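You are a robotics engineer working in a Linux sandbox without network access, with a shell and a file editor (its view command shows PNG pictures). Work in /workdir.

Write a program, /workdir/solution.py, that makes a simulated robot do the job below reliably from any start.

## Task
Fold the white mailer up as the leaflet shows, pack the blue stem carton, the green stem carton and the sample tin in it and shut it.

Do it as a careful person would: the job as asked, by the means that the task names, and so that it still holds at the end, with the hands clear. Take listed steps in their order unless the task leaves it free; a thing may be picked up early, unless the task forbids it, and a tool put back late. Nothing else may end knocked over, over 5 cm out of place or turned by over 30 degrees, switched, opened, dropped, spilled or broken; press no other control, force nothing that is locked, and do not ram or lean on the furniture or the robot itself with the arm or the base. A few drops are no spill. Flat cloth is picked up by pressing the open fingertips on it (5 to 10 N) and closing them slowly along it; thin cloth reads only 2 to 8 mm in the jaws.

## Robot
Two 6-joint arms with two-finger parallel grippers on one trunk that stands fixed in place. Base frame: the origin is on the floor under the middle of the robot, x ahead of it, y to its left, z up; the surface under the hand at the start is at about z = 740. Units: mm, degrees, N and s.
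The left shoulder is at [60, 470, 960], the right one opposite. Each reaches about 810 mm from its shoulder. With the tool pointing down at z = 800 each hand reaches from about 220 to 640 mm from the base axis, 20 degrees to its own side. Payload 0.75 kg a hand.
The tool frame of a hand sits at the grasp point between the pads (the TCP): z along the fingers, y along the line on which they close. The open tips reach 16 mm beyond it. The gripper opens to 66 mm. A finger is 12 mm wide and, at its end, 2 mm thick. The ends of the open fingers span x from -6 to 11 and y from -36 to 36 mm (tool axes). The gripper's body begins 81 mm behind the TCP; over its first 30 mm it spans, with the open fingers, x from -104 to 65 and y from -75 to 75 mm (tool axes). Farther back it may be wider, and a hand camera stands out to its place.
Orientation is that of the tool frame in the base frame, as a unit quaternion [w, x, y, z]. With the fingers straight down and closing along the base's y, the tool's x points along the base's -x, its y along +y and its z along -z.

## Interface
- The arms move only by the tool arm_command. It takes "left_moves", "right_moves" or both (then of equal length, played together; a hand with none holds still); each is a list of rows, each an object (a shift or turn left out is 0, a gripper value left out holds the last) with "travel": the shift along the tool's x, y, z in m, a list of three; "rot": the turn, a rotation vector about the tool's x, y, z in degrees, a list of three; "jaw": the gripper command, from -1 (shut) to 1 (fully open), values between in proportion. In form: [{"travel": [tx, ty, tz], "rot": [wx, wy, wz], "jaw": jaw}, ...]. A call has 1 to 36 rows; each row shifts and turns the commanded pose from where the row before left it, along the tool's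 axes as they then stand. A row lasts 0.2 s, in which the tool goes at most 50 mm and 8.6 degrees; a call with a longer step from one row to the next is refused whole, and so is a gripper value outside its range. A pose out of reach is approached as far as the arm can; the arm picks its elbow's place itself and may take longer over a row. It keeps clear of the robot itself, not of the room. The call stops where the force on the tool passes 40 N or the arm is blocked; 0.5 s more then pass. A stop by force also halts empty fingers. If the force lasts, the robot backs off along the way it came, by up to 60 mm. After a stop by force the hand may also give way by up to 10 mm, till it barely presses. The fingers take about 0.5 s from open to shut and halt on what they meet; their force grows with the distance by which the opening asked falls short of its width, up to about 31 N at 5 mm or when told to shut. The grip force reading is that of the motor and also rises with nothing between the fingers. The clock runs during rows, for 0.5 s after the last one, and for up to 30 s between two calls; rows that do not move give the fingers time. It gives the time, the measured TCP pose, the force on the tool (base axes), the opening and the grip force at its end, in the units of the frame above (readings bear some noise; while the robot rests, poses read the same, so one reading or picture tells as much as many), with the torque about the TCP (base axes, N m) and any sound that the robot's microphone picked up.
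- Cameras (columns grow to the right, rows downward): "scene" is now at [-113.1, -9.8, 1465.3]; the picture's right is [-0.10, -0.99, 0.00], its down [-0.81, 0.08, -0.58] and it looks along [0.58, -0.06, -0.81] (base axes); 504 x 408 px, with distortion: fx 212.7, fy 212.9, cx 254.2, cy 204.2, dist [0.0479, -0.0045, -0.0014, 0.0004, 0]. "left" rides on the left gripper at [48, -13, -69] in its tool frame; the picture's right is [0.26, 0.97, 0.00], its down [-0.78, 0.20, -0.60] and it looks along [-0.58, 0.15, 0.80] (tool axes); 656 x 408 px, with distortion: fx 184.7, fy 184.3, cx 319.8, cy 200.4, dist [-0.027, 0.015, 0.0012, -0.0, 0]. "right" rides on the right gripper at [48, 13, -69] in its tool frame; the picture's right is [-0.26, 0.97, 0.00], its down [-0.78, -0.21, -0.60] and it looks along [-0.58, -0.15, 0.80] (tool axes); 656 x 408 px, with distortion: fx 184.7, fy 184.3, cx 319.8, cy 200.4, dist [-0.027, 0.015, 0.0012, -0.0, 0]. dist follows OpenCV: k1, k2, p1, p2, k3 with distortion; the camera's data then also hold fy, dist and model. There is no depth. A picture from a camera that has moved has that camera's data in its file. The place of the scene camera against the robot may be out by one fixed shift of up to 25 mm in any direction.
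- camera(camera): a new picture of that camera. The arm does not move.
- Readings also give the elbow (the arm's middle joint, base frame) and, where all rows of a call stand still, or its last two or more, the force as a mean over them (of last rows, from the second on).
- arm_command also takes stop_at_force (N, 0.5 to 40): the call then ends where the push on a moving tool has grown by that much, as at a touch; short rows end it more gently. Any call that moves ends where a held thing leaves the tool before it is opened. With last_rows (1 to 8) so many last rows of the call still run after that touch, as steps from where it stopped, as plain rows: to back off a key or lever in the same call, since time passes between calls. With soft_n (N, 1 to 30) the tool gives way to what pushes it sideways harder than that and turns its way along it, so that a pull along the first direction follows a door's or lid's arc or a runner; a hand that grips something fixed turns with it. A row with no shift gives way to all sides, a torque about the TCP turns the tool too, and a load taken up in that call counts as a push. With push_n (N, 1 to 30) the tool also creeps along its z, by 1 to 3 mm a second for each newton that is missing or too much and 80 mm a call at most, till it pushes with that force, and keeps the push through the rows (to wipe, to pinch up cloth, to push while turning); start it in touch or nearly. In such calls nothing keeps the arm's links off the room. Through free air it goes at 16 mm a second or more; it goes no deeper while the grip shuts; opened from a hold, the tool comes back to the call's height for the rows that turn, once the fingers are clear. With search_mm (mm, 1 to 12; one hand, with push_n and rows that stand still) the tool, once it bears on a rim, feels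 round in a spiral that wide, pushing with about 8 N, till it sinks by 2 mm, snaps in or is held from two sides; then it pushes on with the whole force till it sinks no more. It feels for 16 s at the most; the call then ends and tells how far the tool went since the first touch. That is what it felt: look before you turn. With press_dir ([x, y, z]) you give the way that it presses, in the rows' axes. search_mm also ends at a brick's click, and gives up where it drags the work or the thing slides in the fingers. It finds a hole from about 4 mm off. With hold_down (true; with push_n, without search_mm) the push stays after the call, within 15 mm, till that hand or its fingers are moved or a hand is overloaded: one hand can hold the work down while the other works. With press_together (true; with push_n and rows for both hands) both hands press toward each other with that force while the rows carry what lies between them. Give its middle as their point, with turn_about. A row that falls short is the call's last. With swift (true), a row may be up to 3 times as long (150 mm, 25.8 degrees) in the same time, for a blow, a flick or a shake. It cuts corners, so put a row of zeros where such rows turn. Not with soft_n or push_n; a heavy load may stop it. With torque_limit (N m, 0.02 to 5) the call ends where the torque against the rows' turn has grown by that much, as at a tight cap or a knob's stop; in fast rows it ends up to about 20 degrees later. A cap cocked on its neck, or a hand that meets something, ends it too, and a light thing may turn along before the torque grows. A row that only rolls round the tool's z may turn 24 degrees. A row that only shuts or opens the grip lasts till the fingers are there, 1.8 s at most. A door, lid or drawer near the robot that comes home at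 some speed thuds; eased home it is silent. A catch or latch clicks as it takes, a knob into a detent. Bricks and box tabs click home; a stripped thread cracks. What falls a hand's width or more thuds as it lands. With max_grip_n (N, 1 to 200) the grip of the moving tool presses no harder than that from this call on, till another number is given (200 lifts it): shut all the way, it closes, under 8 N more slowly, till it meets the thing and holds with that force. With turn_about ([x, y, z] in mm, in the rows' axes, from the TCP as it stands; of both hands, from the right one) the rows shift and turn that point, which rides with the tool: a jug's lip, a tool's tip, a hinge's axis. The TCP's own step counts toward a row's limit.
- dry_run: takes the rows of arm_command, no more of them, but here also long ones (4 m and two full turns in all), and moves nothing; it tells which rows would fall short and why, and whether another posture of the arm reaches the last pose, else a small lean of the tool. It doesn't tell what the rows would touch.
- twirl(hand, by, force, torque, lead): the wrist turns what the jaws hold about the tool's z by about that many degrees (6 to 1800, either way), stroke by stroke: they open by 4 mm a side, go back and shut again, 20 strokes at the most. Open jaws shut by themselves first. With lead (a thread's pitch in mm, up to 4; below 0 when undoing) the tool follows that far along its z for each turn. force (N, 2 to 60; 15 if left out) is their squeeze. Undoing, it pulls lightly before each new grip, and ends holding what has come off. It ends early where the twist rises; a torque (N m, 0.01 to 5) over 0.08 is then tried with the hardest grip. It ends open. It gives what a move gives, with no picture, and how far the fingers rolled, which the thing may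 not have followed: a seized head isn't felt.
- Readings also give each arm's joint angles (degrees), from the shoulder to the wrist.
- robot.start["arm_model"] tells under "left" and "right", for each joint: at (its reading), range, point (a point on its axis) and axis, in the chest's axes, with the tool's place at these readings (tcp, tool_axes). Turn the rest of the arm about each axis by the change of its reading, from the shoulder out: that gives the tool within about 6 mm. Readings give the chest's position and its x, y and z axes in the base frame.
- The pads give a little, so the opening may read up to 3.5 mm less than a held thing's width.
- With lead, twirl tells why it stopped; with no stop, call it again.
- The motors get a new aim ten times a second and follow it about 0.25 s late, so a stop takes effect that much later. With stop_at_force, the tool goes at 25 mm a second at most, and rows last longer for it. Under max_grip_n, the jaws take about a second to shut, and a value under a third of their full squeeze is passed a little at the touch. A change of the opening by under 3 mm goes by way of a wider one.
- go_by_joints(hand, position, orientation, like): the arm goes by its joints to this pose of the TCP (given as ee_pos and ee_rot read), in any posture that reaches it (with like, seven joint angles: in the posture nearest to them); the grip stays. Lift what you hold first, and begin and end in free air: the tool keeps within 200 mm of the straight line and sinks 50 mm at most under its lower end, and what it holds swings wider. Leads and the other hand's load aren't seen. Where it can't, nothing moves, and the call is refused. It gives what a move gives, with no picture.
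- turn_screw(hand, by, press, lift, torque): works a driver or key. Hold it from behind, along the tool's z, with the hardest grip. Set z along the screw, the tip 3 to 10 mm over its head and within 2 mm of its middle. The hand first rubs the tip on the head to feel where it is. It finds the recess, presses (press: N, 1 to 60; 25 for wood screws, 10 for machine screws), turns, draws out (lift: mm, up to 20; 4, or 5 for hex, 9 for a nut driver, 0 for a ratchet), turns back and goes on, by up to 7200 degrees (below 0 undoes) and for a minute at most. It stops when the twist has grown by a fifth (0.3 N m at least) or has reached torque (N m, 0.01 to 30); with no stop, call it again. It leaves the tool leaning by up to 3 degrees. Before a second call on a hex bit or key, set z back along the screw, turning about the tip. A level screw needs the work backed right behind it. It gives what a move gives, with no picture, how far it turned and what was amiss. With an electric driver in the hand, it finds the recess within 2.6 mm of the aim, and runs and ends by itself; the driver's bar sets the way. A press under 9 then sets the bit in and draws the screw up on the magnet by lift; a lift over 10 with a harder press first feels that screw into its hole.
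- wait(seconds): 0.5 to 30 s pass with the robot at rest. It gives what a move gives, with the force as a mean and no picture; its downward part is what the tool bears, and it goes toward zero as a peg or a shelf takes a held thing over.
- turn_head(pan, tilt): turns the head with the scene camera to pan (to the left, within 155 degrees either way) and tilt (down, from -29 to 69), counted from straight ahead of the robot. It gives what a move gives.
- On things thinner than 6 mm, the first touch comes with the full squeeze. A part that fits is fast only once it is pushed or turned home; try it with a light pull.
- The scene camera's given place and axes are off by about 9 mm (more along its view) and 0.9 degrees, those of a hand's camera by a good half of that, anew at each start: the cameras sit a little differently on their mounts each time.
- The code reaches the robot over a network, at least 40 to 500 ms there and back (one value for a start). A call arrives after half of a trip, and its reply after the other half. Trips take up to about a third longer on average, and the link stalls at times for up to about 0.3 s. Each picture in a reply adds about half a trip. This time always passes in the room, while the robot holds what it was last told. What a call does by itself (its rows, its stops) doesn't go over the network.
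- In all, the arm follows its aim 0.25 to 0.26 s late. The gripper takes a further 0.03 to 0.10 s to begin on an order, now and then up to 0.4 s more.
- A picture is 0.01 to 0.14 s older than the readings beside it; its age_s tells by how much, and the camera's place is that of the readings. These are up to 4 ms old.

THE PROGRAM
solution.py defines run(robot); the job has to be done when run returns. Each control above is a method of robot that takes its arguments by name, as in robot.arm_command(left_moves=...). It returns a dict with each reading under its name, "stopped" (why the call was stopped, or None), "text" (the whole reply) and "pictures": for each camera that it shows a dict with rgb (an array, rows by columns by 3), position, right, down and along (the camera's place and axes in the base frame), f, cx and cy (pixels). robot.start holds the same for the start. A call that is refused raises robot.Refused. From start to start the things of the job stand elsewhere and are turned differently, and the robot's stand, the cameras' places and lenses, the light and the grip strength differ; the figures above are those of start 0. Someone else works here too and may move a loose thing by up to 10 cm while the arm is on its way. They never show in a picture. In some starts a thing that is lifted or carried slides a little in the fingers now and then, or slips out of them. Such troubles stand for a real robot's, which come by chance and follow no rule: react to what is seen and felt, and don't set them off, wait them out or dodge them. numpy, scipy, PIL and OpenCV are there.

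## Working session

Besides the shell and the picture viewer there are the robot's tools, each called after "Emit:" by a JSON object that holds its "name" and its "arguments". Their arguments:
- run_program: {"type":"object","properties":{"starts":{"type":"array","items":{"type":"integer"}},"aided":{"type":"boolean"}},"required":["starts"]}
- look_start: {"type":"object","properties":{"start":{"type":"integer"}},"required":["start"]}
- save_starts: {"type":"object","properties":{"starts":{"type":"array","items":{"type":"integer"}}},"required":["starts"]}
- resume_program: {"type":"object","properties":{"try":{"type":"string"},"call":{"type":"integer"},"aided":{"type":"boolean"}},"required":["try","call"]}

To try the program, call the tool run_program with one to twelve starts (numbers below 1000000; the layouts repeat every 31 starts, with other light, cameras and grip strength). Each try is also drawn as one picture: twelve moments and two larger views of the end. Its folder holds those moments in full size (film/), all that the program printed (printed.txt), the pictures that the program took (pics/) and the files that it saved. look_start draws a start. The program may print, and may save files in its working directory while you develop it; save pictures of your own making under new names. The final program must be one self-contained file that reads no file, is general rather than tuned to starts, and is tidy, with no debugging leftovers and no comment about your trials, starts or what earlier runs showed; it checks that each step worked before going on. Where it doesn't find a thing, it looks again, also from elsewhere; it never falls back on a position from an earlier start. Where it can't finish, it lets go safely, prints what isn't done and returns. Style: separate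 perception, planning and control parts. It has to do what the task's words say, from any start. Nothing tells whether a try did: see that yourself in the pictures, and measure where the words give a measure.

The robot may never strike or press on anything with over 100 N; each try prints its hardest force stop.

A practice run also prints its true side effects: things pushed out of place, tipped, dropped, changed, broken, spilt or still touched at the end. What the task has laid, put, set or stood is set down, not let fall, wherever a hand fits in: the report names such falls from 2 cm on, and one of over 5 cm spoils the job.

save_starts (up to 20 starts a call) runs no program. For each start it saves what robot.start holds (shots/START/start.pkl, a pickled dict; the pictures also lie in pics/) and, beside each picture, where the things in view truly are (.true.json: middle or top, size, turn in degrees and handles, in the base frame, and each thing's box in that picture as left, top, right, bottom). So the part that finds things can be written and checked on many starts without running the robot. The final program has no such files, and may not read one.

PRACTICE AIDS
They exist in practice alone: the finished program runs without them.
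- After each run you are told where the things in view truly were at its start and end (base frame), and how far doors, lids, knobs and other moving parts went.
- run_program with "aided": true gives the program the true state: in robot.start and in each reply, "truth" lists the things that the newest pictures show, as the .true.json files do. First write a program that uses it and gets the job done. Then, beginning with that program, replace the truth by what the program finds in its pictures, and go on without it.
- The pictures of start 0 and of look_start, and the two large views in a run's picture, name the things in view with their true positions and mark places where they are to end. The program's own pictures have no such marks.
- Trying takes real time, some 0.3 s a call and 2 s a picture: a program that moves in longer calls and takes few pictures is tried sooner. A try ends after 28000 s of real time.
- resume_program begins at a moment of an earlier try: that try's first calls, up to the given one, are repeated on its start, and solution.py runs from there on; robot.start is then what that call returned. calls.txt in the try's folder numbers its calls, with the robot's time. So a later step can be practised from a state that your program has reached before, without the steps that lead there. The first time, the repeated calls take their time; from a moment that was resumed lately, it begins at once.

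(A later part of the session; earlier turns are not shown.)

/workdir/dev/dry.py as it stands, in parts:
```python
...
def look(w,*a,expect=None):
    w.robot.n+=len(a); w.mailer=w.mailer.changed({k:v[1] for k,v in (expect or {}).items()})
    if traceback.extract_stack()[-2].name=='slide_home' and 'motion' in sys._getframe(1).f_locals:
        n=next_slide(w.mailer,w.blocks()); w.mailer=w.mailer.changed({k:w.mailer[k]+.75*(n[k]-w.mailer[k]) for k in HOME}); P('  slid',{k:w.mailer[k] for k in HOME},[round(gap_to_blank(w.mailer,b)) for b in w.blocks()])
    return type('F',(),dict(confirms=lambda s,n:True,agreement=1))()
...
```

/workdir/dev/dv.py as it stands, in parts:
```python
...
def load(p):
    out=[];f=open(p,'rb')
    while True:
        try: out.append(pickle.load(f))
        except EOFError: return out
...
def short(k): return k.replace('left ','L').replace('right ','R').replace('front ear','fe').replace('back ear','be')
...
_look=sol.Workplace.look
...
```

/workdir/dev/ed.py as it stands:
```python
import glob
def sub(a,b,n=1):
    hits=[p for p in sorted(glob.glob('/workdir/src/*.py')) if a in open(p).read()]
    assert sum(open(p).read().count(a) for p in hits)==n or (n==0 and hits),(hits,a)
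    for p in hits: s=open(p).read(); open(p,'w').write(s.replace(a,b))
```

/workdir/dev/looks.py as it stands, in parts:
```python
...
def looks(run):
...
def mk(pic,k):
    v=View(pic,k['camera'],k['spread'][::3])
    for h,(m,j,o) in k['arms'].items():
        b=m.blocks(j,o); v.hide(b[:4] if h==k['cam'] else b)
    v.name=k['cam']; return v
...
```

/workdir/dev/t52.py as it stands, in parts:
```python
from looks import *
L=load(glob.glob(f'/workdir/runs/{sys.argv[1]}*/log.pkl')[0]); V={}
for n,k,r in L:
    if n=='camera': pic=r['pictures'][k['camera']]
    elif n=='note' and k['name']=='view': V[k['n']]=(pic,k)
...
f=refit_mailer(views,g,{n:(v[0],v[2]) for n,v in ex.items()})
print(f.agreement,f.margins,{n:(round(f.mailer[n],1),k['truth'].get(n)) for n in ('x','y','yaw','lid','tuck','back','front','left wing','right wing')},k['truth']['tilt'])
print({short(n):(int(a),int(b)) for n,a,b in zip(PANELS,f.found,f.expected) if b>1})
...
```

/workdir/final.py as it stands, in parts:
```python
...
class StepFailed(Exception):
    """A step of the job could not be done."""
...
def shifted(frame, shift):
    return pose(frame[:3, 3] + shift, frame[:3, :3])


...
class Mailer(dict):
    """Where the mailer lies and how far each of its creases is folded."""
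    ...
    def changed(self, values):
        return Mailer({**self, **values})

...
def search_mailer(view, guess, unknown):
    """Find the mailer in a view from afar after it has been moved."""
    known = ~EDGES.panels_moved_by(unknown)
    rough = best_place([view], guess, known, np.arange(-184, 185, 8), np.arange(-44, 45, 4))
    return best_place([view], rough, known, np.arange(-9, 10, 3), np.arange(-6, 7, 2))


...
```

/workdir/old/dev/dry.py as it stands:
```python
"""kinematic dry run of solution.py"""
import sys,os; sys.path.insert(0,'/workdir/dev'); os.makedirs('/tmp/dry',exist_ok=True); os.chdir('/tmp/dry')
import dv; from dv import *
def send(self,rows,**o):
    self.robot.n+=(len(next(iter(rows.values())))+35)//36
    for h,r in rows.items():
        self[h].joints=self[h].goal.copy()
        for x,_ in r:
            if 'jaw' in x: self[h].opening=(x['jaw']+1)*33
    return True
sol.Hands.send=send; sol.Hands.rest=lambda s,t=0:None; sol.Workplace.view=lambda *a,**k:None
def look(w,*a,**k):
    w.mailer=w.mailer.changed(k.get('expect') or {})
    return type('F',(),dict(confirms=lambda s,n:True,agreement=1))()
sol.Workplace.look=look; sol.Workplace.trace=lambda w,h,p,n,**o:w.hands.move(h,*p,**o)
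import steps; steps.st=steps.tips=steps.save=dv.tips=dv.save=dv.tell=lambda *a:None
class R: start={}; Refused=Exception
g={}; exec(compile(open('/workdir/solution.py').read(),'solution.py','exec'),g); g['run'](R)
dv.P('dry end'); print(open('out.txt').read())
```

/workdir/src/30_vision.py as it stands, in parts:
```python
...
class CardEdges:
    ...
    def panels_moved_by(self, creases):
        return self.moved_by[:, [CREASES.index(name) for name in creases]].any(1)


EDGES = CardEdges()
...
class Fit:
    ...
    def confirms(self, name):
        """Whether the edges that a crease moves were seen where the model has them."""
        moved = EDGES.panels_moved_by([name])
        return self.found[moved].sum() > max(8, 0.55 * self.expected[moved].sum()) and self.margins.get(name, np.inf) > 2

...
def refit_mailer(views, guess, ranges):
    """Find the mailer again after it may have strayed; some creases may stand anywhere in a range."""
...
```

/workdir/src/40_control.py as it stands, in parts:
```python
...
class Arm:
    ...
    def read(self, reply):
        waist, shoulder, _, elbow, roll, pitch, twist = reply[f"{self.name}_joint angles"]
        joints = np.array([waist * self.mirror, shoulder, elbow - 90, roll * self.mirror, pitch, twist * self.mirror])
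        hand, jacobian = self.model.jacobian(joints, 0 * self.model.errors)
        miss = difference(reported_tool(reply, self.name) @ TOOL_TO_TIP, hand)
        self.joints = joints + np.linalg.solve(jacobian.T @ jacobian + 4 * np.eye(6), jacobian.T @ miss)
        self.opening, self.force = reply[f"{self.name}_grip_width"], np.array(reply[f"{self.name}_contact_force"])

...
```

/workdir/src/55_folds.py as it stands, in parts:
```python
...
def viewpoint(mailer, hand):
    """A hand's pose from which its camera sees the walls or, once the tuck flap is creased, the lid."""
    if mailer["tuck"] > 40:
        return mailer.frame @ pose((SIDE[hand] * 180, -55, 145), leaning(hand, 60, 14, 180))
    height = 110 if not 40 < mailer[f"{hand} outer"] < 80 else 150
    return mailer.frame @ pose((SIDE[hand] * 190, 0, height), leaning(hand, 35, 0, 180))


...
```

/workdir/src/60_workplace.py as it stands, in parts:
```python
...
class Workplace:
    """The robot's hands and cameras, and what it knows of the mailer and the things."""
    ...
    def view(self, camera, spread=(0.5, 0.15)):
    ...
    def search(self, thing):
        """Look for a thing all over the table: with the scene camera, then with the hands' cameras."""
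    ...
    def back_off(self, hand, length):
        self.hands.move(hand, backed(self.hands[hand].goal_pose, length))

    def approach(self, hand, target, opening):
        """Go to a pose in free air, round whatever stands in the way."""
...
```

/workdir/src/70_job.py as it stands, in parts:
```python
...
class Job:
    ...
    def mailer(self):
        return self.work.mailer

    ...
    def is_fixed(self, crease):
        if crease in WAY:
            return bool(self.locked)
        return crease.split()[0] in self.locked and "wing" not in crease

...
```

View /workdir/pics/m.png

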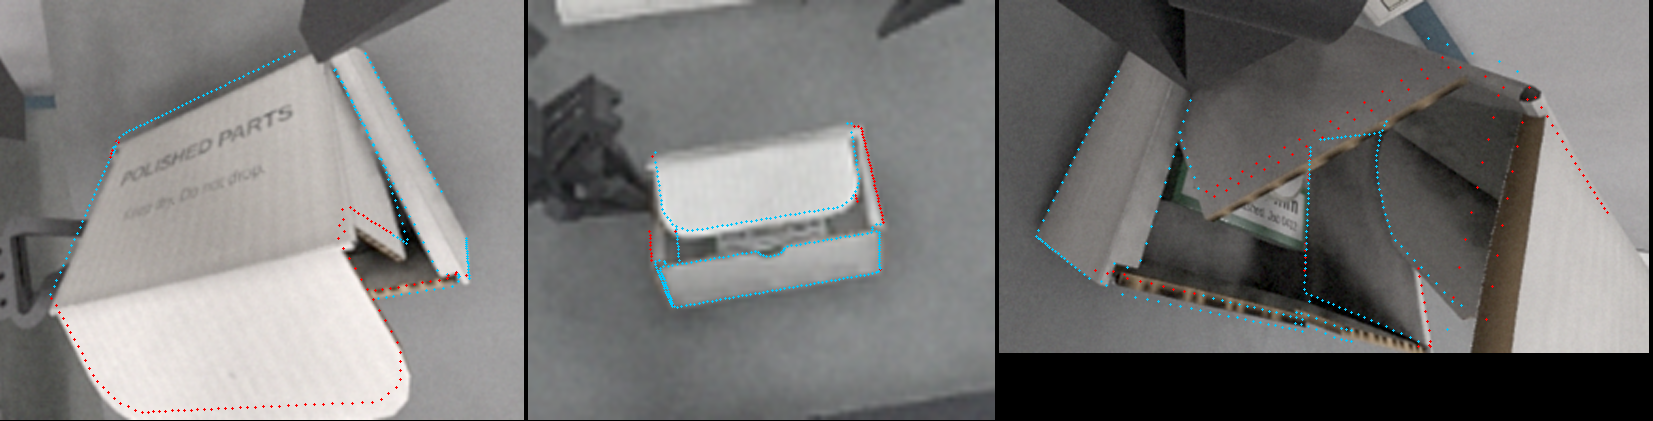

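```bash
cd /workdir/dev; cat > t53.py <<'E'
from dv import *
import re
for d in sorted(glob.glob(f'/workdir/runs/{sys.argv[1]}*'))[:int(sys.argv[2])]:
    txt=open(d+'/out.txt').read(); m=re.search(r'# (\d+) crease the tuck',txt)
    if not m: continue
    L=load(d+'/log.pkl'); out=[]
    for n,k,r in L:
        if n=='note' and k['name']=='view': t=k['truth']
        if n=='note' and k['name']=='look' and k['n']>int(m[1]):
            M=k['after']; ex=list(k['kw'].get('expect') or {})
            out.append(f"{short(ex[0])[:2] if ex else '-'} {M['back']:.0f}/{t['back']:.0f} {M['x']-t['x']:+.0f}")
    print(d[-3:],' | '.join(out))
E
python3 t53.py 081 12
```

```text
129 - 84/83 +9 | tu 84/83 +13 | Lw 84/83 +10 | Lw 85/85 +9 | Rw 85/85 +8 | - 85/85 +9 | Rw 85/86 +8 | Rw 85/86 +9 | Rw 84/86 +8 | - 84/86 +8 | li 84/88 +9 | li 84/88 +9 | li 87/89 +11 | li 91/91 +9
130 - 84/85 +2 | tu 83/86 +7 | Lw 84/86 +4 | Lw 85/87 +3 | Rw 85/87 +6 | - 87/87 +6 | Rw 87/88 +2 | Rw 87/88 +4 | Rw 88/88 +2 | - 88/88 +4 | li 90/90 +3 | li 91/91 +3 | li 91/91 +3
131 - 83/83 +2 | tu 82/84 +7 | Lw 83/84 +4 | Lw 84/86 +4 | Rw 86/86 +4 | - 86/86 +5 | Rw 86/87 +3 | - 87/87 +4 | li 87/90 +4 | li 87/90 +5 | li 87/91 +5 | li 92/91 +4
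132 - 84/83 -3 | tu 84/83 +3 | Lw 84/83 -1 | Lw 84/86 -1 | - 85/86 -3 | - 85/86 -2 | Rw 86/86 -2 | - 86/86 -2 | Rw 85/86 -2 | - 86/86 -3 | li 87/89 -2 | li 87/90 -2 | li 92/91 -2
133 - 84/83 -1 | tu 84/84 +5 | Lw 85/84 +0 | Lw 85/86 -0 | Rw 85/86 +1 | - 85/86 +1 | Rw 86/86 -1 | Rw 85/86 -1 | Rw 84/86 -2 | - 84/86 +1 | - 84/89 +2 | - 84/89 +1 | - 84/89 +1
134 - 86/85 -4 | tu 86/85 +0 | Lw 85/85 -3 | Lw 85/85 -4 | Lw 85/85 -3 | Lw 85/85 -4 | Rw 85/85 -3 | - 85/85 -3 | Rw 85/85 -5 | - 85/85 -4 | li 88/88 -4 | li 88/90 -3 | li 92/91 -4
135 - 83/83 +2 | tu 83/83 +7 | Lw 83/83 +4 | Lw 84/86 +2 | Rw 86/86 +1 | - 86/86 +1 | Rw 87/87 +0 | - 87/87 +1 | li 87/90 +2 | li 87/90 +2 | li 87/90 +2 | li 92/91 +1
136 - 83/83 +2 | tu 83/84 +8 | - 83/84 +4 | - 83/84 +3 | - 83/84 +3 | Lw 83/84 +2 | - 82/84 +2 | Lw 82/86 +3 | Lw 84/86 +3 | Rw 84/86 +3 | - 85/86 +4 | Rw 85/87 +3 | - 85/87 +3 | li 88/89 +2 | li 88/90 +4 | li 91/91 +3
137 - 84/83 -2 | tu 84/84 -1 | Lw 85/84 -2 | Lw 86/86 -1 | Rw 86/86 -2 | - 86/86 -2 | Rw 86/86 -2 | - 86/86 -2 | li 86/90 -2 | li 86/90 -1 | li 86/91 -0 | li 92/91 -1
138 - 82/83 +0 | tu 83/84 +6 | Lw 83/84 +2 | Lw 84/87 -0 | Lw 85/87 -0 | Rw 86/87 -0 | - 86/87 +0 | Rw 85/87 -0 | Rw 85/87 +1 | Rw 85/87 +0 | Rw 86/87 +0 | - 87/87 -0 | li 88/89 +0 | li 90/89 +1 | li 91/90 +0
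t59 - 84/83 -2 | tu 83/84 +2 | Lw 84/84 -1 | Lw 85/86 -2 | Rw 86/86 -2 | - 86/86 -2 | Rw 87/86 -2 | Rw 86/86 -1 | Rw 86/86 -2 | - 86/86 -2 | li 86/89 -2 | li 86/89 -2 | li 86/90 -2 | li 92/91 -2
t87 - 83/83 -2 | tu 83/83 -1 | Lw 84/83 -2 | Lw 85/86 -1 | Rw 85/86 +1 | - 86/86 -0 | Rw 86/86 -1 | - 88/86 -0 | li 88/90 -1 | li 88/90 -1 | li 88/90 +0 | li 91/91 -2
```

```bash
cd /workdir/dev; grep -n "moved_by" -B1 -A3 ../src/30_vision.py | sed -n 1,22p; python3 - <<'E'
from ed import sub
sub('''        work.back_off("left", 80)
        work.inspect("left", {"tuck": (-5, 72, 105), "lid": (-50, 0, 25)})
''','''        work.back_off("left", 80)
        work.mailer = mailer.changed({"tuck": 72, "lid": 0})
        work.approach("left", viewpoint(self.mailer, "left"), FULL_OPENING)
        work.look("left", "scene", expect={"tuck": (-5, 72, 105), "lid": (-50, 0, 25), "left wing": (-25, -4, 100)})
''')
sub('''        self.work.inspect("right", {"lid": (-15, 46, 70)})
''','''        self.work.mailer = self.mailer.changed({"back": 89.5, "lid": 46})
        self.work.approach("right", viewpoint(self.mailer, "right"), FULL_OPENING)
        self.work.look("right", "scene", expect={"lid": (-15, 46, 70)})
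''')
sub('''        work.approach("right", viewpoint(self.mailer, "right"), FULL_OPENING)
        work.look("right", "scene", expect={"lid": (30, 85, 96), "tuck": (60, 92, 110)})
''','''        work.approach("right", viewpoint(self.mailer, "right"), FULL_OPENING)
        work.mailer = mailer.changed({"back": 90})
        work.look("right", "scene", expect={"lid": (30, 88, 96), "tuck": (60, 90, 110)})
''')
sub('''        if fit.agreement < 0.45:
            raise StepFailed("the mailer does not look as it should")
''','''        if fit.agreement < 0.45:
            fit = refit_mailer(views[:1], guess, ranges)  # from close by, small errors of the model count for too much
            if fit.agreement < 0.75:
                raise StepFailed("the mailer does not look as it should")
''')
sub('''    def inspect(self, hand, expect):
''','''    def review(self, is_fixed):
        """Look at the whole mailer afresh, and search for the creases that are no longer as they were."""
        with contextlib.suppress(StepFailed):
            self.look("scene")
        for hand in HANDS:
            self.approach(hand, shifted(viewpoint(self.mailer, hand), 30 * UP), FULL_OPENING)
        doubts = refit_mailer([self.view(camera) for camera in (*HANDS, "scene")], self.mailer, {}).doubts()
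        self.look(*HANDS, "scene", expect={name: (-55, self.mailer[name], 105) for name in doubts if not is_fixed(name)})

    def inspect(self, hand, expect):
''')
sub('''                self.work.look("scene")
                for hand in HANDS:
                    self.work.approach(hand, shifted(viewpoint(self.mailer, hand), 30 * UP), FULL_OPENING)
                loose = [name for name in self.work.look(*HANDS, "scene").doubts() if not self.is_fixed(name)]
                if loose:
                    self.work.look(*HANDS, "scene", expect={name: (-55, self.mailer[name], 105) for name in loose})
''','''                self.work.review(self.is_fixed)
''')
sub('''        """The creases of the panels that should show but do not."""
        return [name for name, found, expected in zip(CREASES, self.found[1:], self.expected[1:]) if found < 0.5 * (expected - 8)]
''','''        """The creases that move panels which should show but do not."""
        missing = self.found < 0.5 * (self.expected - 8)
        return [name for name in CREASES if (missing & EDGES.panels_moved_by([name])).any()]
''')
E
cat > t54.py <<'E'
from looks import *
L=load(glob.glob(f'/workdir/runs/{sys.argv[1]}*/log.pkl')[0]); V={}
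for n,k,r in L:
    if n=='camera': pic=r['pictures'][k['camera']]
    elif n=='note' and k['name']=='view': V[k['n']]=(pic,k)
ns=[n for n in V if int(sys.argv[2])<=n<=int(sys.argv[3])]; print([(n,V[n][1]['cam']) for n in ns])
views=[mk(*V[n]) for n in ns]; k=V[ns[0]][1]; g=Mailer(k['mailer']).changed(eval(sys.argv[4]) if len(sys.argv)>4 else {})
t=time.time(); f=refit_mailer(views,g,{}); d=[n for n in f.doubts() if n in('lid','tuck') or 'wing' in n]; print(f.agreement,d)
f=refit_mailer(views,g,{n:(-55,105) for n in d})
print(round(time.time()-t),round(f.agreement,2),{n:(round(float(f.mailer[n]),1),k['truth'].get(n)) for n in ('x','y','yaw','lid','tuck','back','front','left wing','right wing')},[bool(f.confirms(n)) for n in d])
E
python3 t54.py 081_start133 678 684; python3 t52.py 081_start133 663 663 "{'lid':(-15,46,70)}" | cut -c1-300
```

```text
121-        self.points, self.along, self.outward, self.neighbour, self.panel = map(np.concatenate, zip(*parts))
122:        self.moved_by = np.zeros((len(PANELS), len(CREASES)), bool)
123-        for index, name in enumerate(PANELS):
124-            while name != "floor":
125:                self.moved_by[index, CREASES.index(name)] = True
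126-                name = PANELS[name].parent
127-
128:    def panels_moved_by(self, creases):
129:        return self.moved_by[:, [CREASES.index(name) for name in creases]].any(1)
130-
131-
132-EDGES = CardEdges()
--
249-            swing = np.einsum("nkj,nj->nk", np.cross(axes, seen.points[:, None] - pivots), pull)
250:            rows[:, 6:count] = swing * EDGES.moved_by[seen.panel]
251-            rows[:, 3:count] *= RAD
252-            first = count + 6 * number
253-            rows[:, first:first + 6] = -np.c_[pull, np.cross(seen.points - camera[:3, 3], pull) * RAD]
--
270-        """Whether the edges that a crease moves were seen where the model has them."""
271:        moved = EDGES.panels_moved_by([name])
272-        return self.found[moved].sum() > max(8, 0.55 * self.expected[moved].sum()) and self.margins.get(name, np.inf) > 2
[(682, 'left'), (683, 'right'), (684, 'scene')]
0.2965137523150736 ['lid', 'tuck', 'left wing', 'right wing']
12 0.47 {'x': (390.5, 390.0), 'y': (-7.0, -7.0), 'yaw': (-88.7, -88.0), 'lid': (51.3, 42.1), 'tuck': (59.6, 69.6), 'back': (84.1, 88.8), 'front': (87.9, 90.0), 'left wing': (91.6, 87.7), 'right wing': (103.6, 93.1)} [False, True, False, False]
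[(663, 'scene')]
0.9646038619251263 {'lid': np.float64(5.170798142616768)} {'x': (np.float64(391.1), 390.0), 'y': (np.float64(-7.3), -4.0), 'yaw': (np.float64(-88.7), -88.0), 'lid': (np.float64(53.5), 45.1), 'tuck': (np.float64(68.7), 69.6), 'back': (np.float64(83.8), 88.8), 'front': (np.float64(88.1), 90.0), 'left 
{'front': (23, 23), 'back': (0, 1), 'lid': (1, 1), 'tuck': (8, 8), 'Louter': (2, 3), 'Ltop': (2, 2), 'Rtop': (7, 7)}
```

```bash
cd /workdir/dev; python3 - <<'E'
from ed import sub
sub('''            fits = [refit_mailer(views, start, ranges) for start in (guess, search_mailer(views[0], guess, ranges))]
            fit = max(fits, key=lambda each: each.agreement)
''','''            starts = [guess.changed({"back": guess["back"] + sway, "lid": guess["lid"] - sway}) for sway in (0, 4, -4)]
            fits = [refit_mailer(views, start, ranges) for start in (*starts, search_mailer(views[0], guess, ranges))]
            fit = max(fits, key=lambda each: each.agreement)
''')
E
python3 t54.py 081_start133 678 684 "{'back':88.3,'lid':-6}"; sed -i 's/^g=Mailer(k\[.mailer.\]).changed({n:v\[1\] for n,v in ex.items()})/&.changed(eval(os.environ.get("CH","{}")))/' t52.py; CH="{'back':88.4,'lid':42}" python3 t52.py 081_start133 649 668 "{'lid':(-15,46,70)}" | sed 's/np.float64//g'| cut -c1-300; cd ..; grep -v "far -" runs/081_start137/out.txt | sed -n '/put the blue/,/lay the blank/p; /pack the sample/,/crease/p' | cut -c1-100;  grep -B4 -A3 "route short" runs/081_start87/out.txt | cut -c1-100
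```

```text
[(682, 'left'), (683, 'right'), (684, 'scene')]
0.28105542955600826 ['lid', 'tuck', 'left wing', 'right wing']
13 0.42 {'x': (390.0, 390.0), 'y': (-8.3, -7.0), 'yaw': (-88.2, -88.0), 'lid': (49.7, 42.1), 'tuck': (53.7, 69.6), 'back': (87.9, 88.8), 'front': (88.6, 90.0), 'left wing': (98.7, 87.7), 'right wing': (96.7, 93.1)} [False, False, False, True]
[(662, 'right'), (663, 'scene'), (664, 'left')]
0.6546176447533056 {'lid': (66.29067784118809)} {'x': ((389.5), 390.0), 'y': ((-7.5), -4.0), 'yaw': ((-88.7), -88.0), 'lid': ((45.9), 45.1), 'tuck': ((69.6), 69.6), 'back': ((88.7), 88.8), 'front': ((88.8), 90.0), 'left wing': ((85.4), 87.9), 'right wing': ((88.4), 93.1)} 0
{'floor': (5, 9), 'front': (49, 103), 'back': (0, 1), 'lid': (59, 68), 'tuck': (45, 74), 'Lfe': (2, 4), 'Lwing': (3, 37), 'Louter': (41, 43), 'Ltop': (9, 11), 'Rfe': (3, 5), 'Rwing': (27, 37), 'Router': (6, 7), 'Rtop': (27, 27), 'Rinner': (10, 16)}
# 68 put the blue stem carton aside t158 real176
72 spot b 322,168,-5 true 324,166,-5 z749
STOP 80 stopped in row 3 (left hand): the held thing left the tool; the commanded pose is now the me
# 85 put the blue stem carton aside t184 real198
91 spot b 321,169,-6 true 324,167,-6 z749
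98 look 0.88 @340,-93,-119.5 err -0,2,0
106 spot b 563,171,-0 true 566,168,0 z749
# 106 put the green stem carton aside t218 real230
# 109 put the sample tin aside t224 real235
# 110 lay the blank straight t224 real236
# 542 pack the sample tin t1194 real1528
545 spot s 460,-357,0 true 459,-360,-80 z748
549 look 0.94 @396,-14,-89.8 err 0,1,0
STOP 550 stopped in row 3 (right hand): the held thing left the tool; the commanded pose is now the 
557 look 0.91 @396,-14,-89.7 err -0,1,0
# 557 pack the sample tin t1219 real1555
563 spot s 462,-365,0 true 461,-368,-86 z748
569 look 0.95 @396,-14,-89.7 err -0,1,0
576 look 0.94 @397,-15,-89.5 err 1,0,1
584 spot s 402,-16,0 true 404,-19,-10 z769
586 look 0.91 @395,-14,-90.0 err -1,1,-0
# 586 crease the tuck flap t1265 real1608
# 569 fold the left wing in t1500 real1886
573 look 0.84 @387,-19,-89.4 err -2,1,-0 Lwing -7 Rtop 78(TRUE 83)
584 look 0.83 @388,-20,-88.7 err -1,1,0 lid -3 Lwing 88 Rtop 78?(TRUE 83)
# 584 fold the right wing in t1544 real1970
  !! route short right 7 4
593 look 0.75 @391,-17,-90.3 err 1,1,-0 Rwing -1 Rtop 79(TRUE 83)
597 look 0.78 @390,-17,-89.0 err -0,1,1 Rtop 79(TRUE 83)
615 look 0.80 @389,-14,-89.2 err -1,2,1 lid -5 Rwing 87 Rtop 79(TRUE 83)
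```

```bash
cd /workdir/dev; python3 - <<'E'
from ed import sub
sub('''        doubts = refit_mailer([self.view(camera) for camera in (*HANDS, "scene")], self.mailer, {}).doubts()
        self.look(*HANDS, "scene", expect={name: (-55, self.mailer[name], 105) for name in doubts if not is_fixed(name)})
''','''        self.mailer, doubts = explain_changes([self.view(camera) for camera in (*HANDS, "scene")], self.mailer, loose)
        self.look(*HANDS, "scene", expect={name: (ANY_FOLD[0], self.mailer[name], ANY_FOLD[1]) for name in doubts})
''')
sub('''    def review(self, is_fixed):
        """Look at the whole mailer afresh, and search for the creases that are no longer as they were."""
''','''    def review(self, loose):
        """Look at the whole mailer afresh; the loose creases may stand anywhere."""
''')
sub("self.work.review(self.is_fixed)","self.work.review([name for name in CREASES if not self.is_fixed(name)])")
sub('''def find_flat_blank(view):
''','''ANY_FOLD = -55, 105


def explain_changes(views, mailer, loose):
    """Search the doubtful ones of some creases singly, from the floor outward; also tell which stay in doubt."""
    fit = refit_mailer(views, mailer, {})
    for name in loose:
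        if name in fit.doubts():
            other = refit_mailer(views, mailer, {name: ANY_FOLD})
            if other.found.sum() > fit.found.sum() + 8:
                fit, mailer = other, mailer.changed({name: other.mailer[name]})
    return mailer, [name for name in loose if name in fit.doubts()]


def find_flat_blank(view):
''')
E
cat > t54.py <<'E'
from looks import *
L=load(glob.glob(f'/workdir/runs/{sys.argv[1]}*/log.pkl')[0]); V={}
for n,k,r in L:
    if n=='camera': pic=r['pictures'][k['camera']]
    elif n=='note' and k['name']=='view': V[k['n']]=(pic,k)
ns=[n for n in V if int(sys.argv[2])<=n<=int(sys.argv[3])]
views={V[n][1]['cam']:mk(*V[n]) for n in ns}; k=V[ns[-1]][1]
import dv
w=Workplace.__new__(Workplace); w.view=lambda c:views[c]; w.approach=lambda *a:None; w.mailer=Mailer(k['mailer']).changed(eval(sys.argv[5]) if len(sys.argv)>5 else {}); before=dict(w.mailer)
def look(*c,**kk):
    f=dv._look(w,*c,**kk); print('look',list(kk.get('expect') or {}),round(f.agreement,2),len(f.views)); return f
w.look=look; j=Job.__new__(Job); j.locked=set(sys.argv[4].split())
t=time.time(); w.review([n for n in CREASES if not j.is_fixed(n)]); T=k['truth']
print(round(time.time()-t),{short(n):(round(before[n]),round(float(w.mailer[n])),round(T[n])) for n in CREASES if abs(before[n]-T[n])>3 or abs(w.mailer[n]-T[n])>3})
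E
python3 t54.py 081_start133 678 684 "left right"; grep -A8 "Trouble" ../runs/079_start87/out.txt | cut -c1-200
```

```text
Trouble while trying to lock the right side wall: a hand met more force than it may
  at ['do:63', 'close_side:272', 'roll_side:285', 'move:212', 'follow:209', 'play:186', 'send:139']
417 look 0.86 @393,-9,-85.8 err 0,3,0 back 86 Lbe -33?(TRUE -28) Rwing 0?(TRUE 68) Router 57?(TRUE 70) Rtop 47?(TRUE 14) Rinner 71?(TRUE 92)
424 look 0.74 @391,-10,-86.1 err -2,2,-0 Lbe -28 Rwing 0?(TRUE 68) Router 57?(TRUE 70) Rtop 47?(TRUE 14) Rinner 71?(TRUE 92)
427 look 0.80 @391,-10,-86.1 err -2,2,-0 Rwing 65 Router 57?(TRUE 70) Rtop 47?(TRUE 14) Rinner 71?(TRUE 92)
# 427 lock the right side wall t1122 real1440
# 427 EXC StepFailed('3 attempts were not enough') ['dv.py:76', '70_job.py:69']Traceback (most recent call last):
  File "/workdir/dev/t54.py", line 13, in <module>
    t=time.time(); w.review([n for n in CREASES if not j.is_fixed(n)]); T=k['truth']
                   ~~~~~~~~^^^^^^^^^^^^^^^^^^^^^^^^^^^^^^^^^^^^^^^^^^^
  File "/workdir/src/60_workplace.py", line 97, in review
    self.look(*HANDS, "scene", expect={name: (ANY_FOLD[0], self.mailer[name], ANY_FOLD[1]) for name in doubts})
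    ~~~~~~~~~^^^^^^^^^^^^^^^^^^^^^^^^^^^^^^^^^^^^^^^^^^^^^^^^^^^^^^^^^^^^^^^^^^^^^^^^^^^^^^^^^^^^^^^^^^^^^^^^^^
  File "/workdir/dev/t54.py", line 11, in look
    f=dv._look(w,*c,**kk); print('look',list(kk.get('expect') or {}),round(f.agreement,2),len(f.views)); return f
  File "/workdir/src/60_workplace.py", line 86, in look
    raise StepFailed("the mailer does not look as it should")
sol.StepFailed: the mailer does not look as it should
```

```bash
cd /workdir/dev; python3 t52.py 081_start133 682 684 "{'lid':(-55,-2,105)}" | sed 's/np.float64//g'| cut -c1-300; CH="{'back':88.4}" python3 t52.py 081_start133 682 684 "{'lid':(-55,-2,105)}" | sed 's/np.float64//g'| cut -c1-300
```

```text
[(682, 'left'), (683, 'right'), (684, 'scene')]
0.3239501557747979 {'lid': (8.084684789630701)} {'x': ((390.5), 390.0), 'y': ((-7.7), -7.0), 'yaw': ((-88.6), -88.0), 'lid': ((47.4), 42.1), 'tuck': ((68.5), 69.6), 'back': ((84.5), 88.8), 'front': ((88.0), 90.0), 'left wing': ((85.6), 87.7), 'right wing': ((90.5), 93.1)} 0
{'floor': (1, 5), 'front': (50, 77), 'back': (0, 5), 'lid': (3, 85), 'tuck': (22, 119), 'Lfe': (0, 1), 'Lbe': (0, 10), 'Lwing': (3, 17), 'Louter': (8, 22), 'Ltop': (14, 19), 'Linner': (3, 7), 'Rfe': (1, 3), 'Rbe': (4, 10), 'Rwing': (0, 19), 'Router': (17, 27), 'Rtop': (14, 20), 'Rinner': (0, 3)}
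[(682, 'left'), (683, 'right'), (684, 'scene')]
0.5518692649303553 {'lid': (51.617179940199186)} {'x': ((389.9), 390.0), 'y': ((-8.9), -7.0), 'yaw': ((-88.4), -88.0), 'lid': ((43.0), 42.1), 'tuck': ((68.5), 69.6), 'back': ((89.0), 88.8), 'front': ((88.7), 90.0), 'left wing': ((86.2), 87.7), 'right wing': ((91.9), 93.1)} 0
{'floor': (1, 3), 'front': (55, 78), 'back': (0, 8), 'lid': (10, 86), 'tuck': (90, 119), 'Lfe': (0, 3), 'Lbe': (0, 2), 'Lwing': (1, 15), 'Louter': (12, 27), 'Ltop': (16, 21), 'Linner': (4, 6), 'Rfe': (0, 1), 'Rwing': (16, 19), 'Router': (21, 28), 'Rtop': (14, 20), 'Rinner': (0, 3)}
```

View /workdir/pics/m.png

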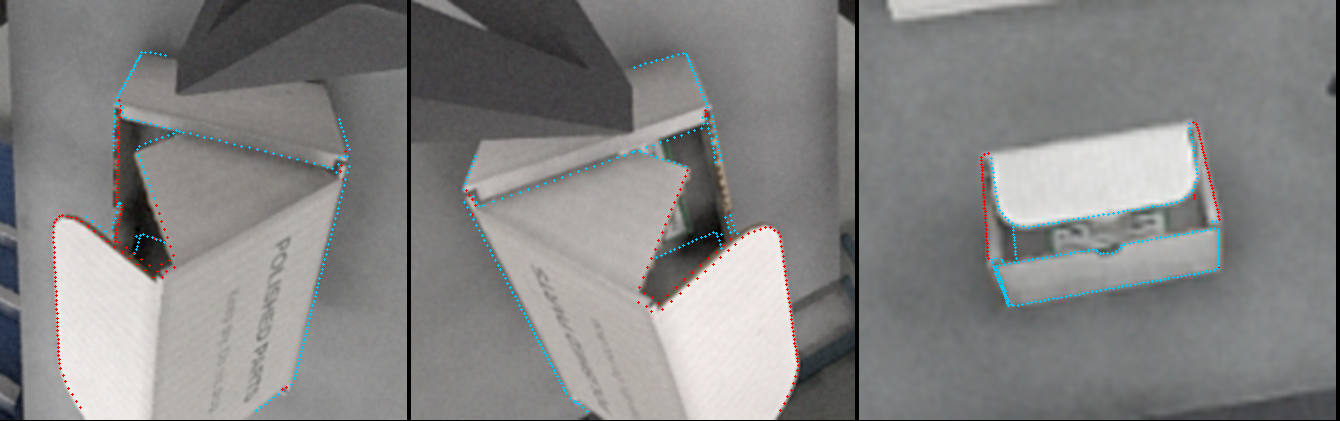

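```bash
cd /workdir/dev; python3 - <<'E'
from ed import sub
sub('''            starts = [guess.changed({"back": guess["back"] + sway, "lid": guess["lid"] - sway}) for sway in (0, 4, -4)]
            fits = [refit_mailer(views, start, ranges) for start in (*starts, search_mailer(views[0], guess, ranges))]
            fit = max(fits, key=lambda each: each.agreement)
''','''            fit = best_refit(views, swayed(guess) + [search_mailer(views[0], guess, ranges)], ranges)
''')
sub('''ANY_FOLD = -55, 105
''','''def best_refit(views, guesses, ranges):
    return max((refit_mailer(views, guess, ranges) for guess in guesses), key=lambda fit: fit.agreement)


def swayed(mailer):
    """The mailer as it is, and with its back wall, which has some play and seldom shows, leaning either way."""
    return [mailer.changed({"back": mailer["back"] + sway, "lid": mailer["lid"] - sway}) for sway in (0, 4, -4)]


ANY_FOLD = -55, 105
''')
sub('''            other = refit_mailer(views, mailer, {name: ANY_FOLD})
            if other.found.sum() > fit.found.sum() + 8:
                fit, mailer = other, mailer.changed({name: other.mailer[name]})
''','''            other = best_refit(views, swayed(mailer), {name: ANY_FOLD})
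            if other.confirms(name) and other.found.sum() > fit.found.sum():
                fit, mailer = other, other.mailer
''')
sub('''        moved = EDGES.panels_moved_by([name])
        return self.found[moved].sum() > max(8, 0.55 * self.expected[moved].sum()) and self.margins.get(name, np.inf) > 2
''','''        moved, margin = EDGES.panels_moved_by([name]), self.margins.get(name, 10)
        return margin > 2 and self.found[moved].sum() > max(8, (0.35 if margin > 20 else 0.55) * self.expected[moved].sum())
''')
sub("        if fit.agreement < 0.45:\n","        if fit.agreement < 0.42:\n")
E
python3 t54.py 081_start133 678 684 "left right";python3 t54.py 079_start87 422 424 ""; python3 t54.py 079_start87 425 427 "" "{'right outer':0,'right top':0,'right inner':0,'front':70}"
```

```text
look [] 0.81 3
21 {'back': (84, 89, 89), 'lid': (-2, 42, 42), 'Ltop': (81, 82, 95), 'Linner': (97, 97, 85)}
look [] 0.86 1
look [] 0.87 3
25 {'Lbe': (-33, -28, -28), 'Rwing': (0, 66, 68), 'Router': (57, 73, 70), 'Rtop': (47, 42, 14), 'Rinner': (71, 66, 92)}
look [] 0.6 1
look ['front', 'back', 'right front ear', 'right back ear', 'right outer', 'right top', 'right inner'] 0.87 3
77 {'front': (70, 90, 90), 'Rbe': (87, 81, 87), 'Rwing': (0, 66, 68), 'Router': (0, 74, 70), 'Rtop': (0, 99, 14), 'Rinner': (0, 0, 92)}
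```

```bash
cd /workdir/dev; python3 dry.py 3 2>&1 | tail -2 | cut -c1-150; cat > t55.py <<'E'
from looks import *
for d in sorted(glob.glob('/workdir/runs/081*'))+sorted(glob.glob('/workdir/runs/079*')):
    for l in looks(os.path.basename(d)+'/../'+os.path.basename(d)):
        ex=l.get('kw',{}).get('expect')
        if not ex: continue
        views=[mk(*v) for v in l['views']]; g=Mailer(l['before']).changed({n:v[1] for n,v in ex.items()})
        f=refit_mailer(views,g,{n:(v[0],v[2]) for n,v in ex.items()})
        for n in ex:
            m=EDGES.panels_moved_by([n])
            if n in l['fresh']: print(d[-3:],l['n'],n.replace(' ','_'),round(f.mailer[n],1),l['fresh'][n],round(f.found[m].sum(),1),round(f.expected[m].sum(),1),round(f.margins[n],1),round(f.agreement,2),flush=True)
E
OMP_NUM_THREADS=1 nohup nice python3 t55.py > t55.txt 2>&1 &
```

```text
# 525 ALL DONE t0 real23
```

Emit:
{"name": "run_program", "arguments": {"starts": [139,140,141,142,143,144,145,146,147,148,151,133], "aided": true}}

```text
start 139: the program ran to its end; ended at 1474 s after 654 calls; force stops 0; side effects: none; picture: runs/082_start139/film.png
truly, at the start (base frame, mm): white mailer middle [323.0, -109.0, 741.0], turned -102.0 degrees; blue stem carton middle [468.0, 114.0, 749.0], turned -31.0 degrees; white mailer inside top [327.0, -110.0, 743.0], turned -102.0 degrees; green stem carton middle [441.0, -424.0, 749.0], turned 6.0 degrees; sample tin middle [588.0, -306.0, 748.0], turned -117.0 degrees; white mailer left front ear middle [264.0, 15.0, 741.0], turned to -0.0 degrees (shut 90.0, open 0.0); white mailer left outer wall middle [348.0, 9.0, 741.0], turned to -0.0 degrees (shut 90.0, open 0.0); white mailer left wall top middle [356.0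, 43.0, 741.0], turned to 0.0 degrees (shut 90.0, open 0.0); white mailer front wall middle [240.0, -91.0, 741.0], turned to -0.0 degrees (shut 90.0, open 0.0); white mailer left inner wall middle [363.0, 76.0, 741.0], turned to 0.0 degrees (shut 90.0, open 0.0); white mailer right inner wall middle [284.0, -294.0, 741.0], turned to 0.0 degrees (shut 90.0, open 0.0); white mailer right back ear middle [383.0, -233.0, 741.0], turned to 0.0 degrees (shut 90.0, open 0.0); white mailer right wall top middle [291.0, -260.0, 741.0], turned to 0.0 degrees (shut 90.0, open 0.0); white mailer left back ear middle [428.0, -20.0, 741.0], turned to 0.0 degrees (shut 90.0, open 0.0); white mailer right outer wall middle [298.0, -226.0, 741.0], turned to -0.0 degrees (shut 90.0, open 0.0); white mailer right lid wing middle [468.0, -242.0, 741.0], turned to 0.0 degrees (shut 90.0, open 0.0)
truly, at the end (base frame, mm): white mailer middle [395.0, -4.0, 742.0], turned -89.0 degrees; white mailer inside top [399.0, -4.0, 743.0], turned -89.0 degrees; white mailer right wall top middle [396.0, -89.0, 805.0], turned to 81.2 degrees (shut 90.0, open 0.0); white mailer left wall top middle [394.0, 81.0, 804.0], turned to 95.0 degrees (shut 90.0, open 0.0); white mailer right outer wall middle [396.0, -92.0, 773.0], turned to 89.6 degrees (shut 90.0, open 0.0); white mailer right inner wall middle [396.0, -85.0, 775.0], turned to 98.0 degrees (shut 90.0, open 0.0); white mailer right lid wing middle [397.0, -81.0, 779.0], turned to 89.1 degrees (shut 90.0, open 0.0); white mailer left outer wall middle [394.0, 85.0, 773.0], turned to 89.6 degrees (shut 90.0, open 0.0); white mailer left inner wall middle [394.0, 78.0, 773.0], turned to 84.6 degrees (shut 90.0, open 0.0); white mailer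 left lid wing middle [395.0, 74.0, 779.0], turned to 88.8 degrees (shut 90.0, open 0.0); white mailer lid middle [396.0, -4.0, 802.0], turned to 91.3 degrees (shut 90.0, open 0.0)
truly, parts that move: white mailer left front ear turns from 90 (shut) to 0 (open) degrees: -0 at the start, -42.2 to 169.5 on the way, 89.5 at the end; white mailer left outer wall turns from 90 (shut) to 0 (open) degrees: -0 at the start, -0.9 to 90.4 on the way, 89.6 at the end; white mailer left wall top turns from 90 (shut) to 0 (open) degrees: 0 at the start, 0 to 98.9 on the way, 95 at the end; white mailer front wall turns from 90 (shut) to 0 (open) degrees: -0 at the start, -0 to 152.4 on the way, 89.3 at the end; white mailer left inner wall turns from 90 (shut) to 0 (open) degrees: 0 at the start, 0 to 109.8 on the way, 84.6 at the end; white mailer right inner wall turns from 90 (shut) to 0 (open) degrees: 0 at the start, 0 to 109.1 on the way, 98 at the end; white mailer right back ear turns from 90 (shut) to 0 (open) degrees: 0 at the start, -68.6 to 144.3 on the way, 89.5 at the end; white mailer right wall top turns from 90 (shut) to 0 (open) degrees: 0 at the start, -0.2 to 99 on the way, 81.2 at the end

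start 140: the program ran to its end; ended at 1648 s after 727 calls; force stops 0; side effects: none; picture: runs/082_start140/film.png
truly, at the start (base frame, mm): white mailer middle [352.0, -94.0, 741.0], turned -59.0 degrees; blue stem carton middle [364.0, 141.0, 749.0], turned 25.0 degrees; white mailer inside top [355.0, -92.0, 743.0], turned -59.0 degrees; green stem carton middle [431.0, -452.0, 749.0], turned -13.0 degrees; sample tin middle [365.0, -348.0, 748.0], turned -94.0 degrees; white mailer right inner wall middle [451.0, -255.0, 741.0], turned to 0.0 degrees (shut 90.0, open 0.0); white mailer right wall top middle [433.0, -226.0, 741.0], turned to 0.0 degrees (shut 90.0, open 0.0); white mailer left outer wall middle [289.0, 9.0, 741.0], turned to -0.0 degrees (shut 90.0, open 0.0); white mailer left wall top middle [271.0, 38.0, 741.0], turned to 0.0 degrees (shut 90.0, open 0.0); white mailer right front ear middle [337.0, -230.0, 741.0], turned to -0.0 degrees (shut 90.0, open 0.0); white mailer left inner wall middle [253.0, 67.0, 741.0], turned to 0.0 degrees (shut 90.0, open 0.0); white mailer left back ear middle [367.0, 43.0, 741.0], turned to 0.0 degrees (shut 90.0, open 0.0); white mailer right outer wall middle [415.0, -196.0, 741.0], turned to -0.0 degrees (shut 90.0, open 0.0); white mailer left front ear middle [223.0, -45.0, 741.0], turned to -0.0 degrees (shut 90.0, open 0.0); white mailer back wall middle [425.0, -49.0, 741.0], turned to -0.0 degrees (shut 90.0, open 0.0); white mailer front wall middle [279.0, -138.0, 741.0], turned to 0.0 degrees (shut 90.0, open 0.0)
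truly, at the end (base frame, mm): white mailer middle [385.0, 2.0, 741.0], turned -91.0 degrees; white mailer inside top [389.0, 2.0, 743.0], turned -91.0 degrees; white mailer left wall top middle [387.0, 87.0, 804.0], turned to 90.7 degrees (shut 90.0, open 0.0); white mailer right wall top middle [383.0, -83.0, 805.0], turned to 81.2 degrees (shut 90.0, open 0.0); white mailer left outer wall middle [387.0, 91.0, 773.0], turned to 89.6 degrees (shut 90.0, open 0.0); white mailer right outer wall middle [383.0, -86.0, 773.0], turned to 89.6 degrees (shut 90.0, open 0.0); white mailer right inner wall middle [383.0, -79.0, 775.0], turned to 98.1 degrees (shut 90.0, open 0.0); white mailer left lid wing middle [388.0, 79.0, 779.0], turned to 90.7 degrees (shut 90.0, open 0.0); white mailer right lid wing middle [385.0, -74.0, 779.0], turned to 92.3 degrees (shut 90.0, open 0.0); white mailer lid middle [386.0, 2.0, 802.0], turned to 91.5 degrees (shut 90.0, open 0.0)
truly, parts that move: white mailer right inner wall turns from 90 (shut) to 0 (open) degrees: 0 at the start, -0.2 to 109 on the way, 98.1 at the end; white mailer right wall top turns from 90 (shut) to 0 (open) degrees: 0 at the start, 0 to 98.8 on the way, 81.2 at the end; white mailer left outer wall turns from 90 (shut) to 0 (open) degrees: -0 at the start, -0.1 to 90.4 on the way, 89.6 at the end; white mailer left wall top turns from 90 (shut) to 0 (open) degrees: 0 at the start, -0.1 to 98.5 on the way, 90.7 at the end; white mailer right front ear turns from 90 (shut) to 0 (open) degrees: -0 at the start, -42.3 to 154.1 on the way, 89.5 at the end; white mailer left inner wall turns from 90 (shut) to 0 (open) degrees: 0 at the start, -0.1 to 108.3 on the way, 88.7 at the end; white mailer left back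 ear turns from 90 (shut) to 0 (open) degrees: 0 at the start, -59 to 152.4 on the way, 89.5 at the end; white mailer right outer wall turns from 90 (shut) to 0 (open) degrees: -0 at the start, -0 to 90.4 on the way, 89.6 at the end

start 141: the program ran to its end; ended at 1584 s after 690 calls; force stops 0; side effects: none; picture: runs/082_start141/film.png
truly, at the start (base frame, mm): white mailer middle [413.0, -142.0, 741.0], turned -121.0 degrees; blue stem carton middle [343.0, 133.0, 749.0], turned 14.0 degrees; white mailer inside top [416.0, -144.0, 743.0], turned -121.0 degrees; green stem carton middle [375.0, -413.0, 749.0], turned 31.0 degrees; sample tin middle [512.0, -400.0, 748.0], turned -89.0 degrees; white mailer front wall middle [340.0, -98.0, 741.0], turned to 0.0 degrees (shut 90.0, open 0.0); white mailer left front ear middle [397.0, -6.0, 741.0], turned to -0.0 degrees (shut 90.0, open 0.0); white mailer right front ear middle [285.0, -192.0, 741.0], turned to -0.0 degrees (shut 90.0, open 0.0); white mailer left outer wall middle [475.0, -40.0, 741.0], turned to -0.0 degrees (shut 90.0, open 0.0); white mailer left wall top middle [493.0, -10.0, 741.0], turned to 0.0 degrees (shut 90.0, open 0.0); white mailer left inner wall middle [511.0, 20.0, 741.0], turned to 0.0 degrees (shut 90.0, open 0.0); white mailer right outer wall middle [351.0, -245.0, 741.0], turned to -0.0 degrees (shut 90.0, open 0.0); white mailer right wall top middle [333.0, -275.0, 741.0], turned to 0.0 degrees (shut 90.0, open 0.0); white mailer back wall middle [486.0, -187.0, 741.0], turned to -0.0 degrees (shut 90.0, open 0.0); white mailer right inner wall middle [315.0, -304.0, 741.0], turned to 0.0 degrees (shut 90.0, open 0.0); white mailer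 left back ear middle [541.0, -93.0, 741.0], turned to 0.0 degrees (shut 90.0, open 0.0)
truly, at the end (base frame, mm): white mailer middle [395.0, -8.0, 741.0], turned -94.0 degrees; white mailer inside top [399.0, -9.0, 743.0], turned -94.0 degrees; white mailer right wall top middle [389.0, -93.0, 805.0], turned to 82.7 degrees (shut 90.0, open 0.0); white mailer right outer wall middle [389.0, -97.0, 773.0], turned to 89.6 degrees (shut 90.0, open 0.0); white mailer left wall top middle [402.0, 77.0, 805.0], turned to 88.9 degrees (shut 90.0, open 0.0); white mailer right inner wall middle [389.0, -90.0, 774.0], turned to 96.6 degrees (shut 90.0, open 0.0); white mailer right lid wing middle [391.0, -86.0, 779.0], turned to 89.1 degrees (shut 90.0, open 0.0); white mailer left outer wall middle [402.0, 80.0, 773.0], turned to 89.6 degrees (shut 90.0, open 0.0); white mailer left inner wall middle [402.0, 73.0, 774.0], turned to 91.5 degrees (shut 90.0, open 0.0); white mailer left lid wing middle [402.0, 69.0, 779.0], turned to 87.9 degrees (shut 90.0, open 0.0); white mailer lid middle [396.0, -8.0, 802.0], turned to 91.2 degrees (shut 90.0, open 0.0)
truly, parts that move: white mailer front wall turns from 90 (shut) to 0 (open) degrees: 0 at the start, 0 to 152.6 on the way, 88.7 at the end; white mailer left front ear turns from 90 (shut) to 0 (open) degrees: -0 at the start, -43.3 to 167.1 on the way, 89.5 at the end; white mailer right front ear turns from 90 (shut) to 0 (open) degrees: -0 at the start, -43.2 to 156.8 on the way, 89.5 at the end; white mailer left outer wall turns from 90 (shut) to 0 (open) degrees: -0 at the start, -0.7 to 90.4 on the way, 89.6 at the end; white mailer left wall top turns from 90 (shut) to 0 (open) degrees: 0 at the start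, -0.1 to 99 on the way, 88.9 at the end; white mailer left inner wall turns from 90 (shut) to 0 (open) degrees: 0 at the start, -0.1 to 108.6 on the way, 91.5 at the end; white mailer right outer wall turns from 90 (shut) to 0 (open) degrees: -0 at the start, -0.1 to 90.4 on the way, 89.6 at the end; white mailer right wall top turns from 90 (shut) to 0 (open) degrees: 0 at the start, -0.2 to 99 on the way, 82.7 at the end

start 142: the program ran to its end; ended at 1472 s after 694 calls; force stops 0; side effects: none; picture: runs/082_start142/film.png
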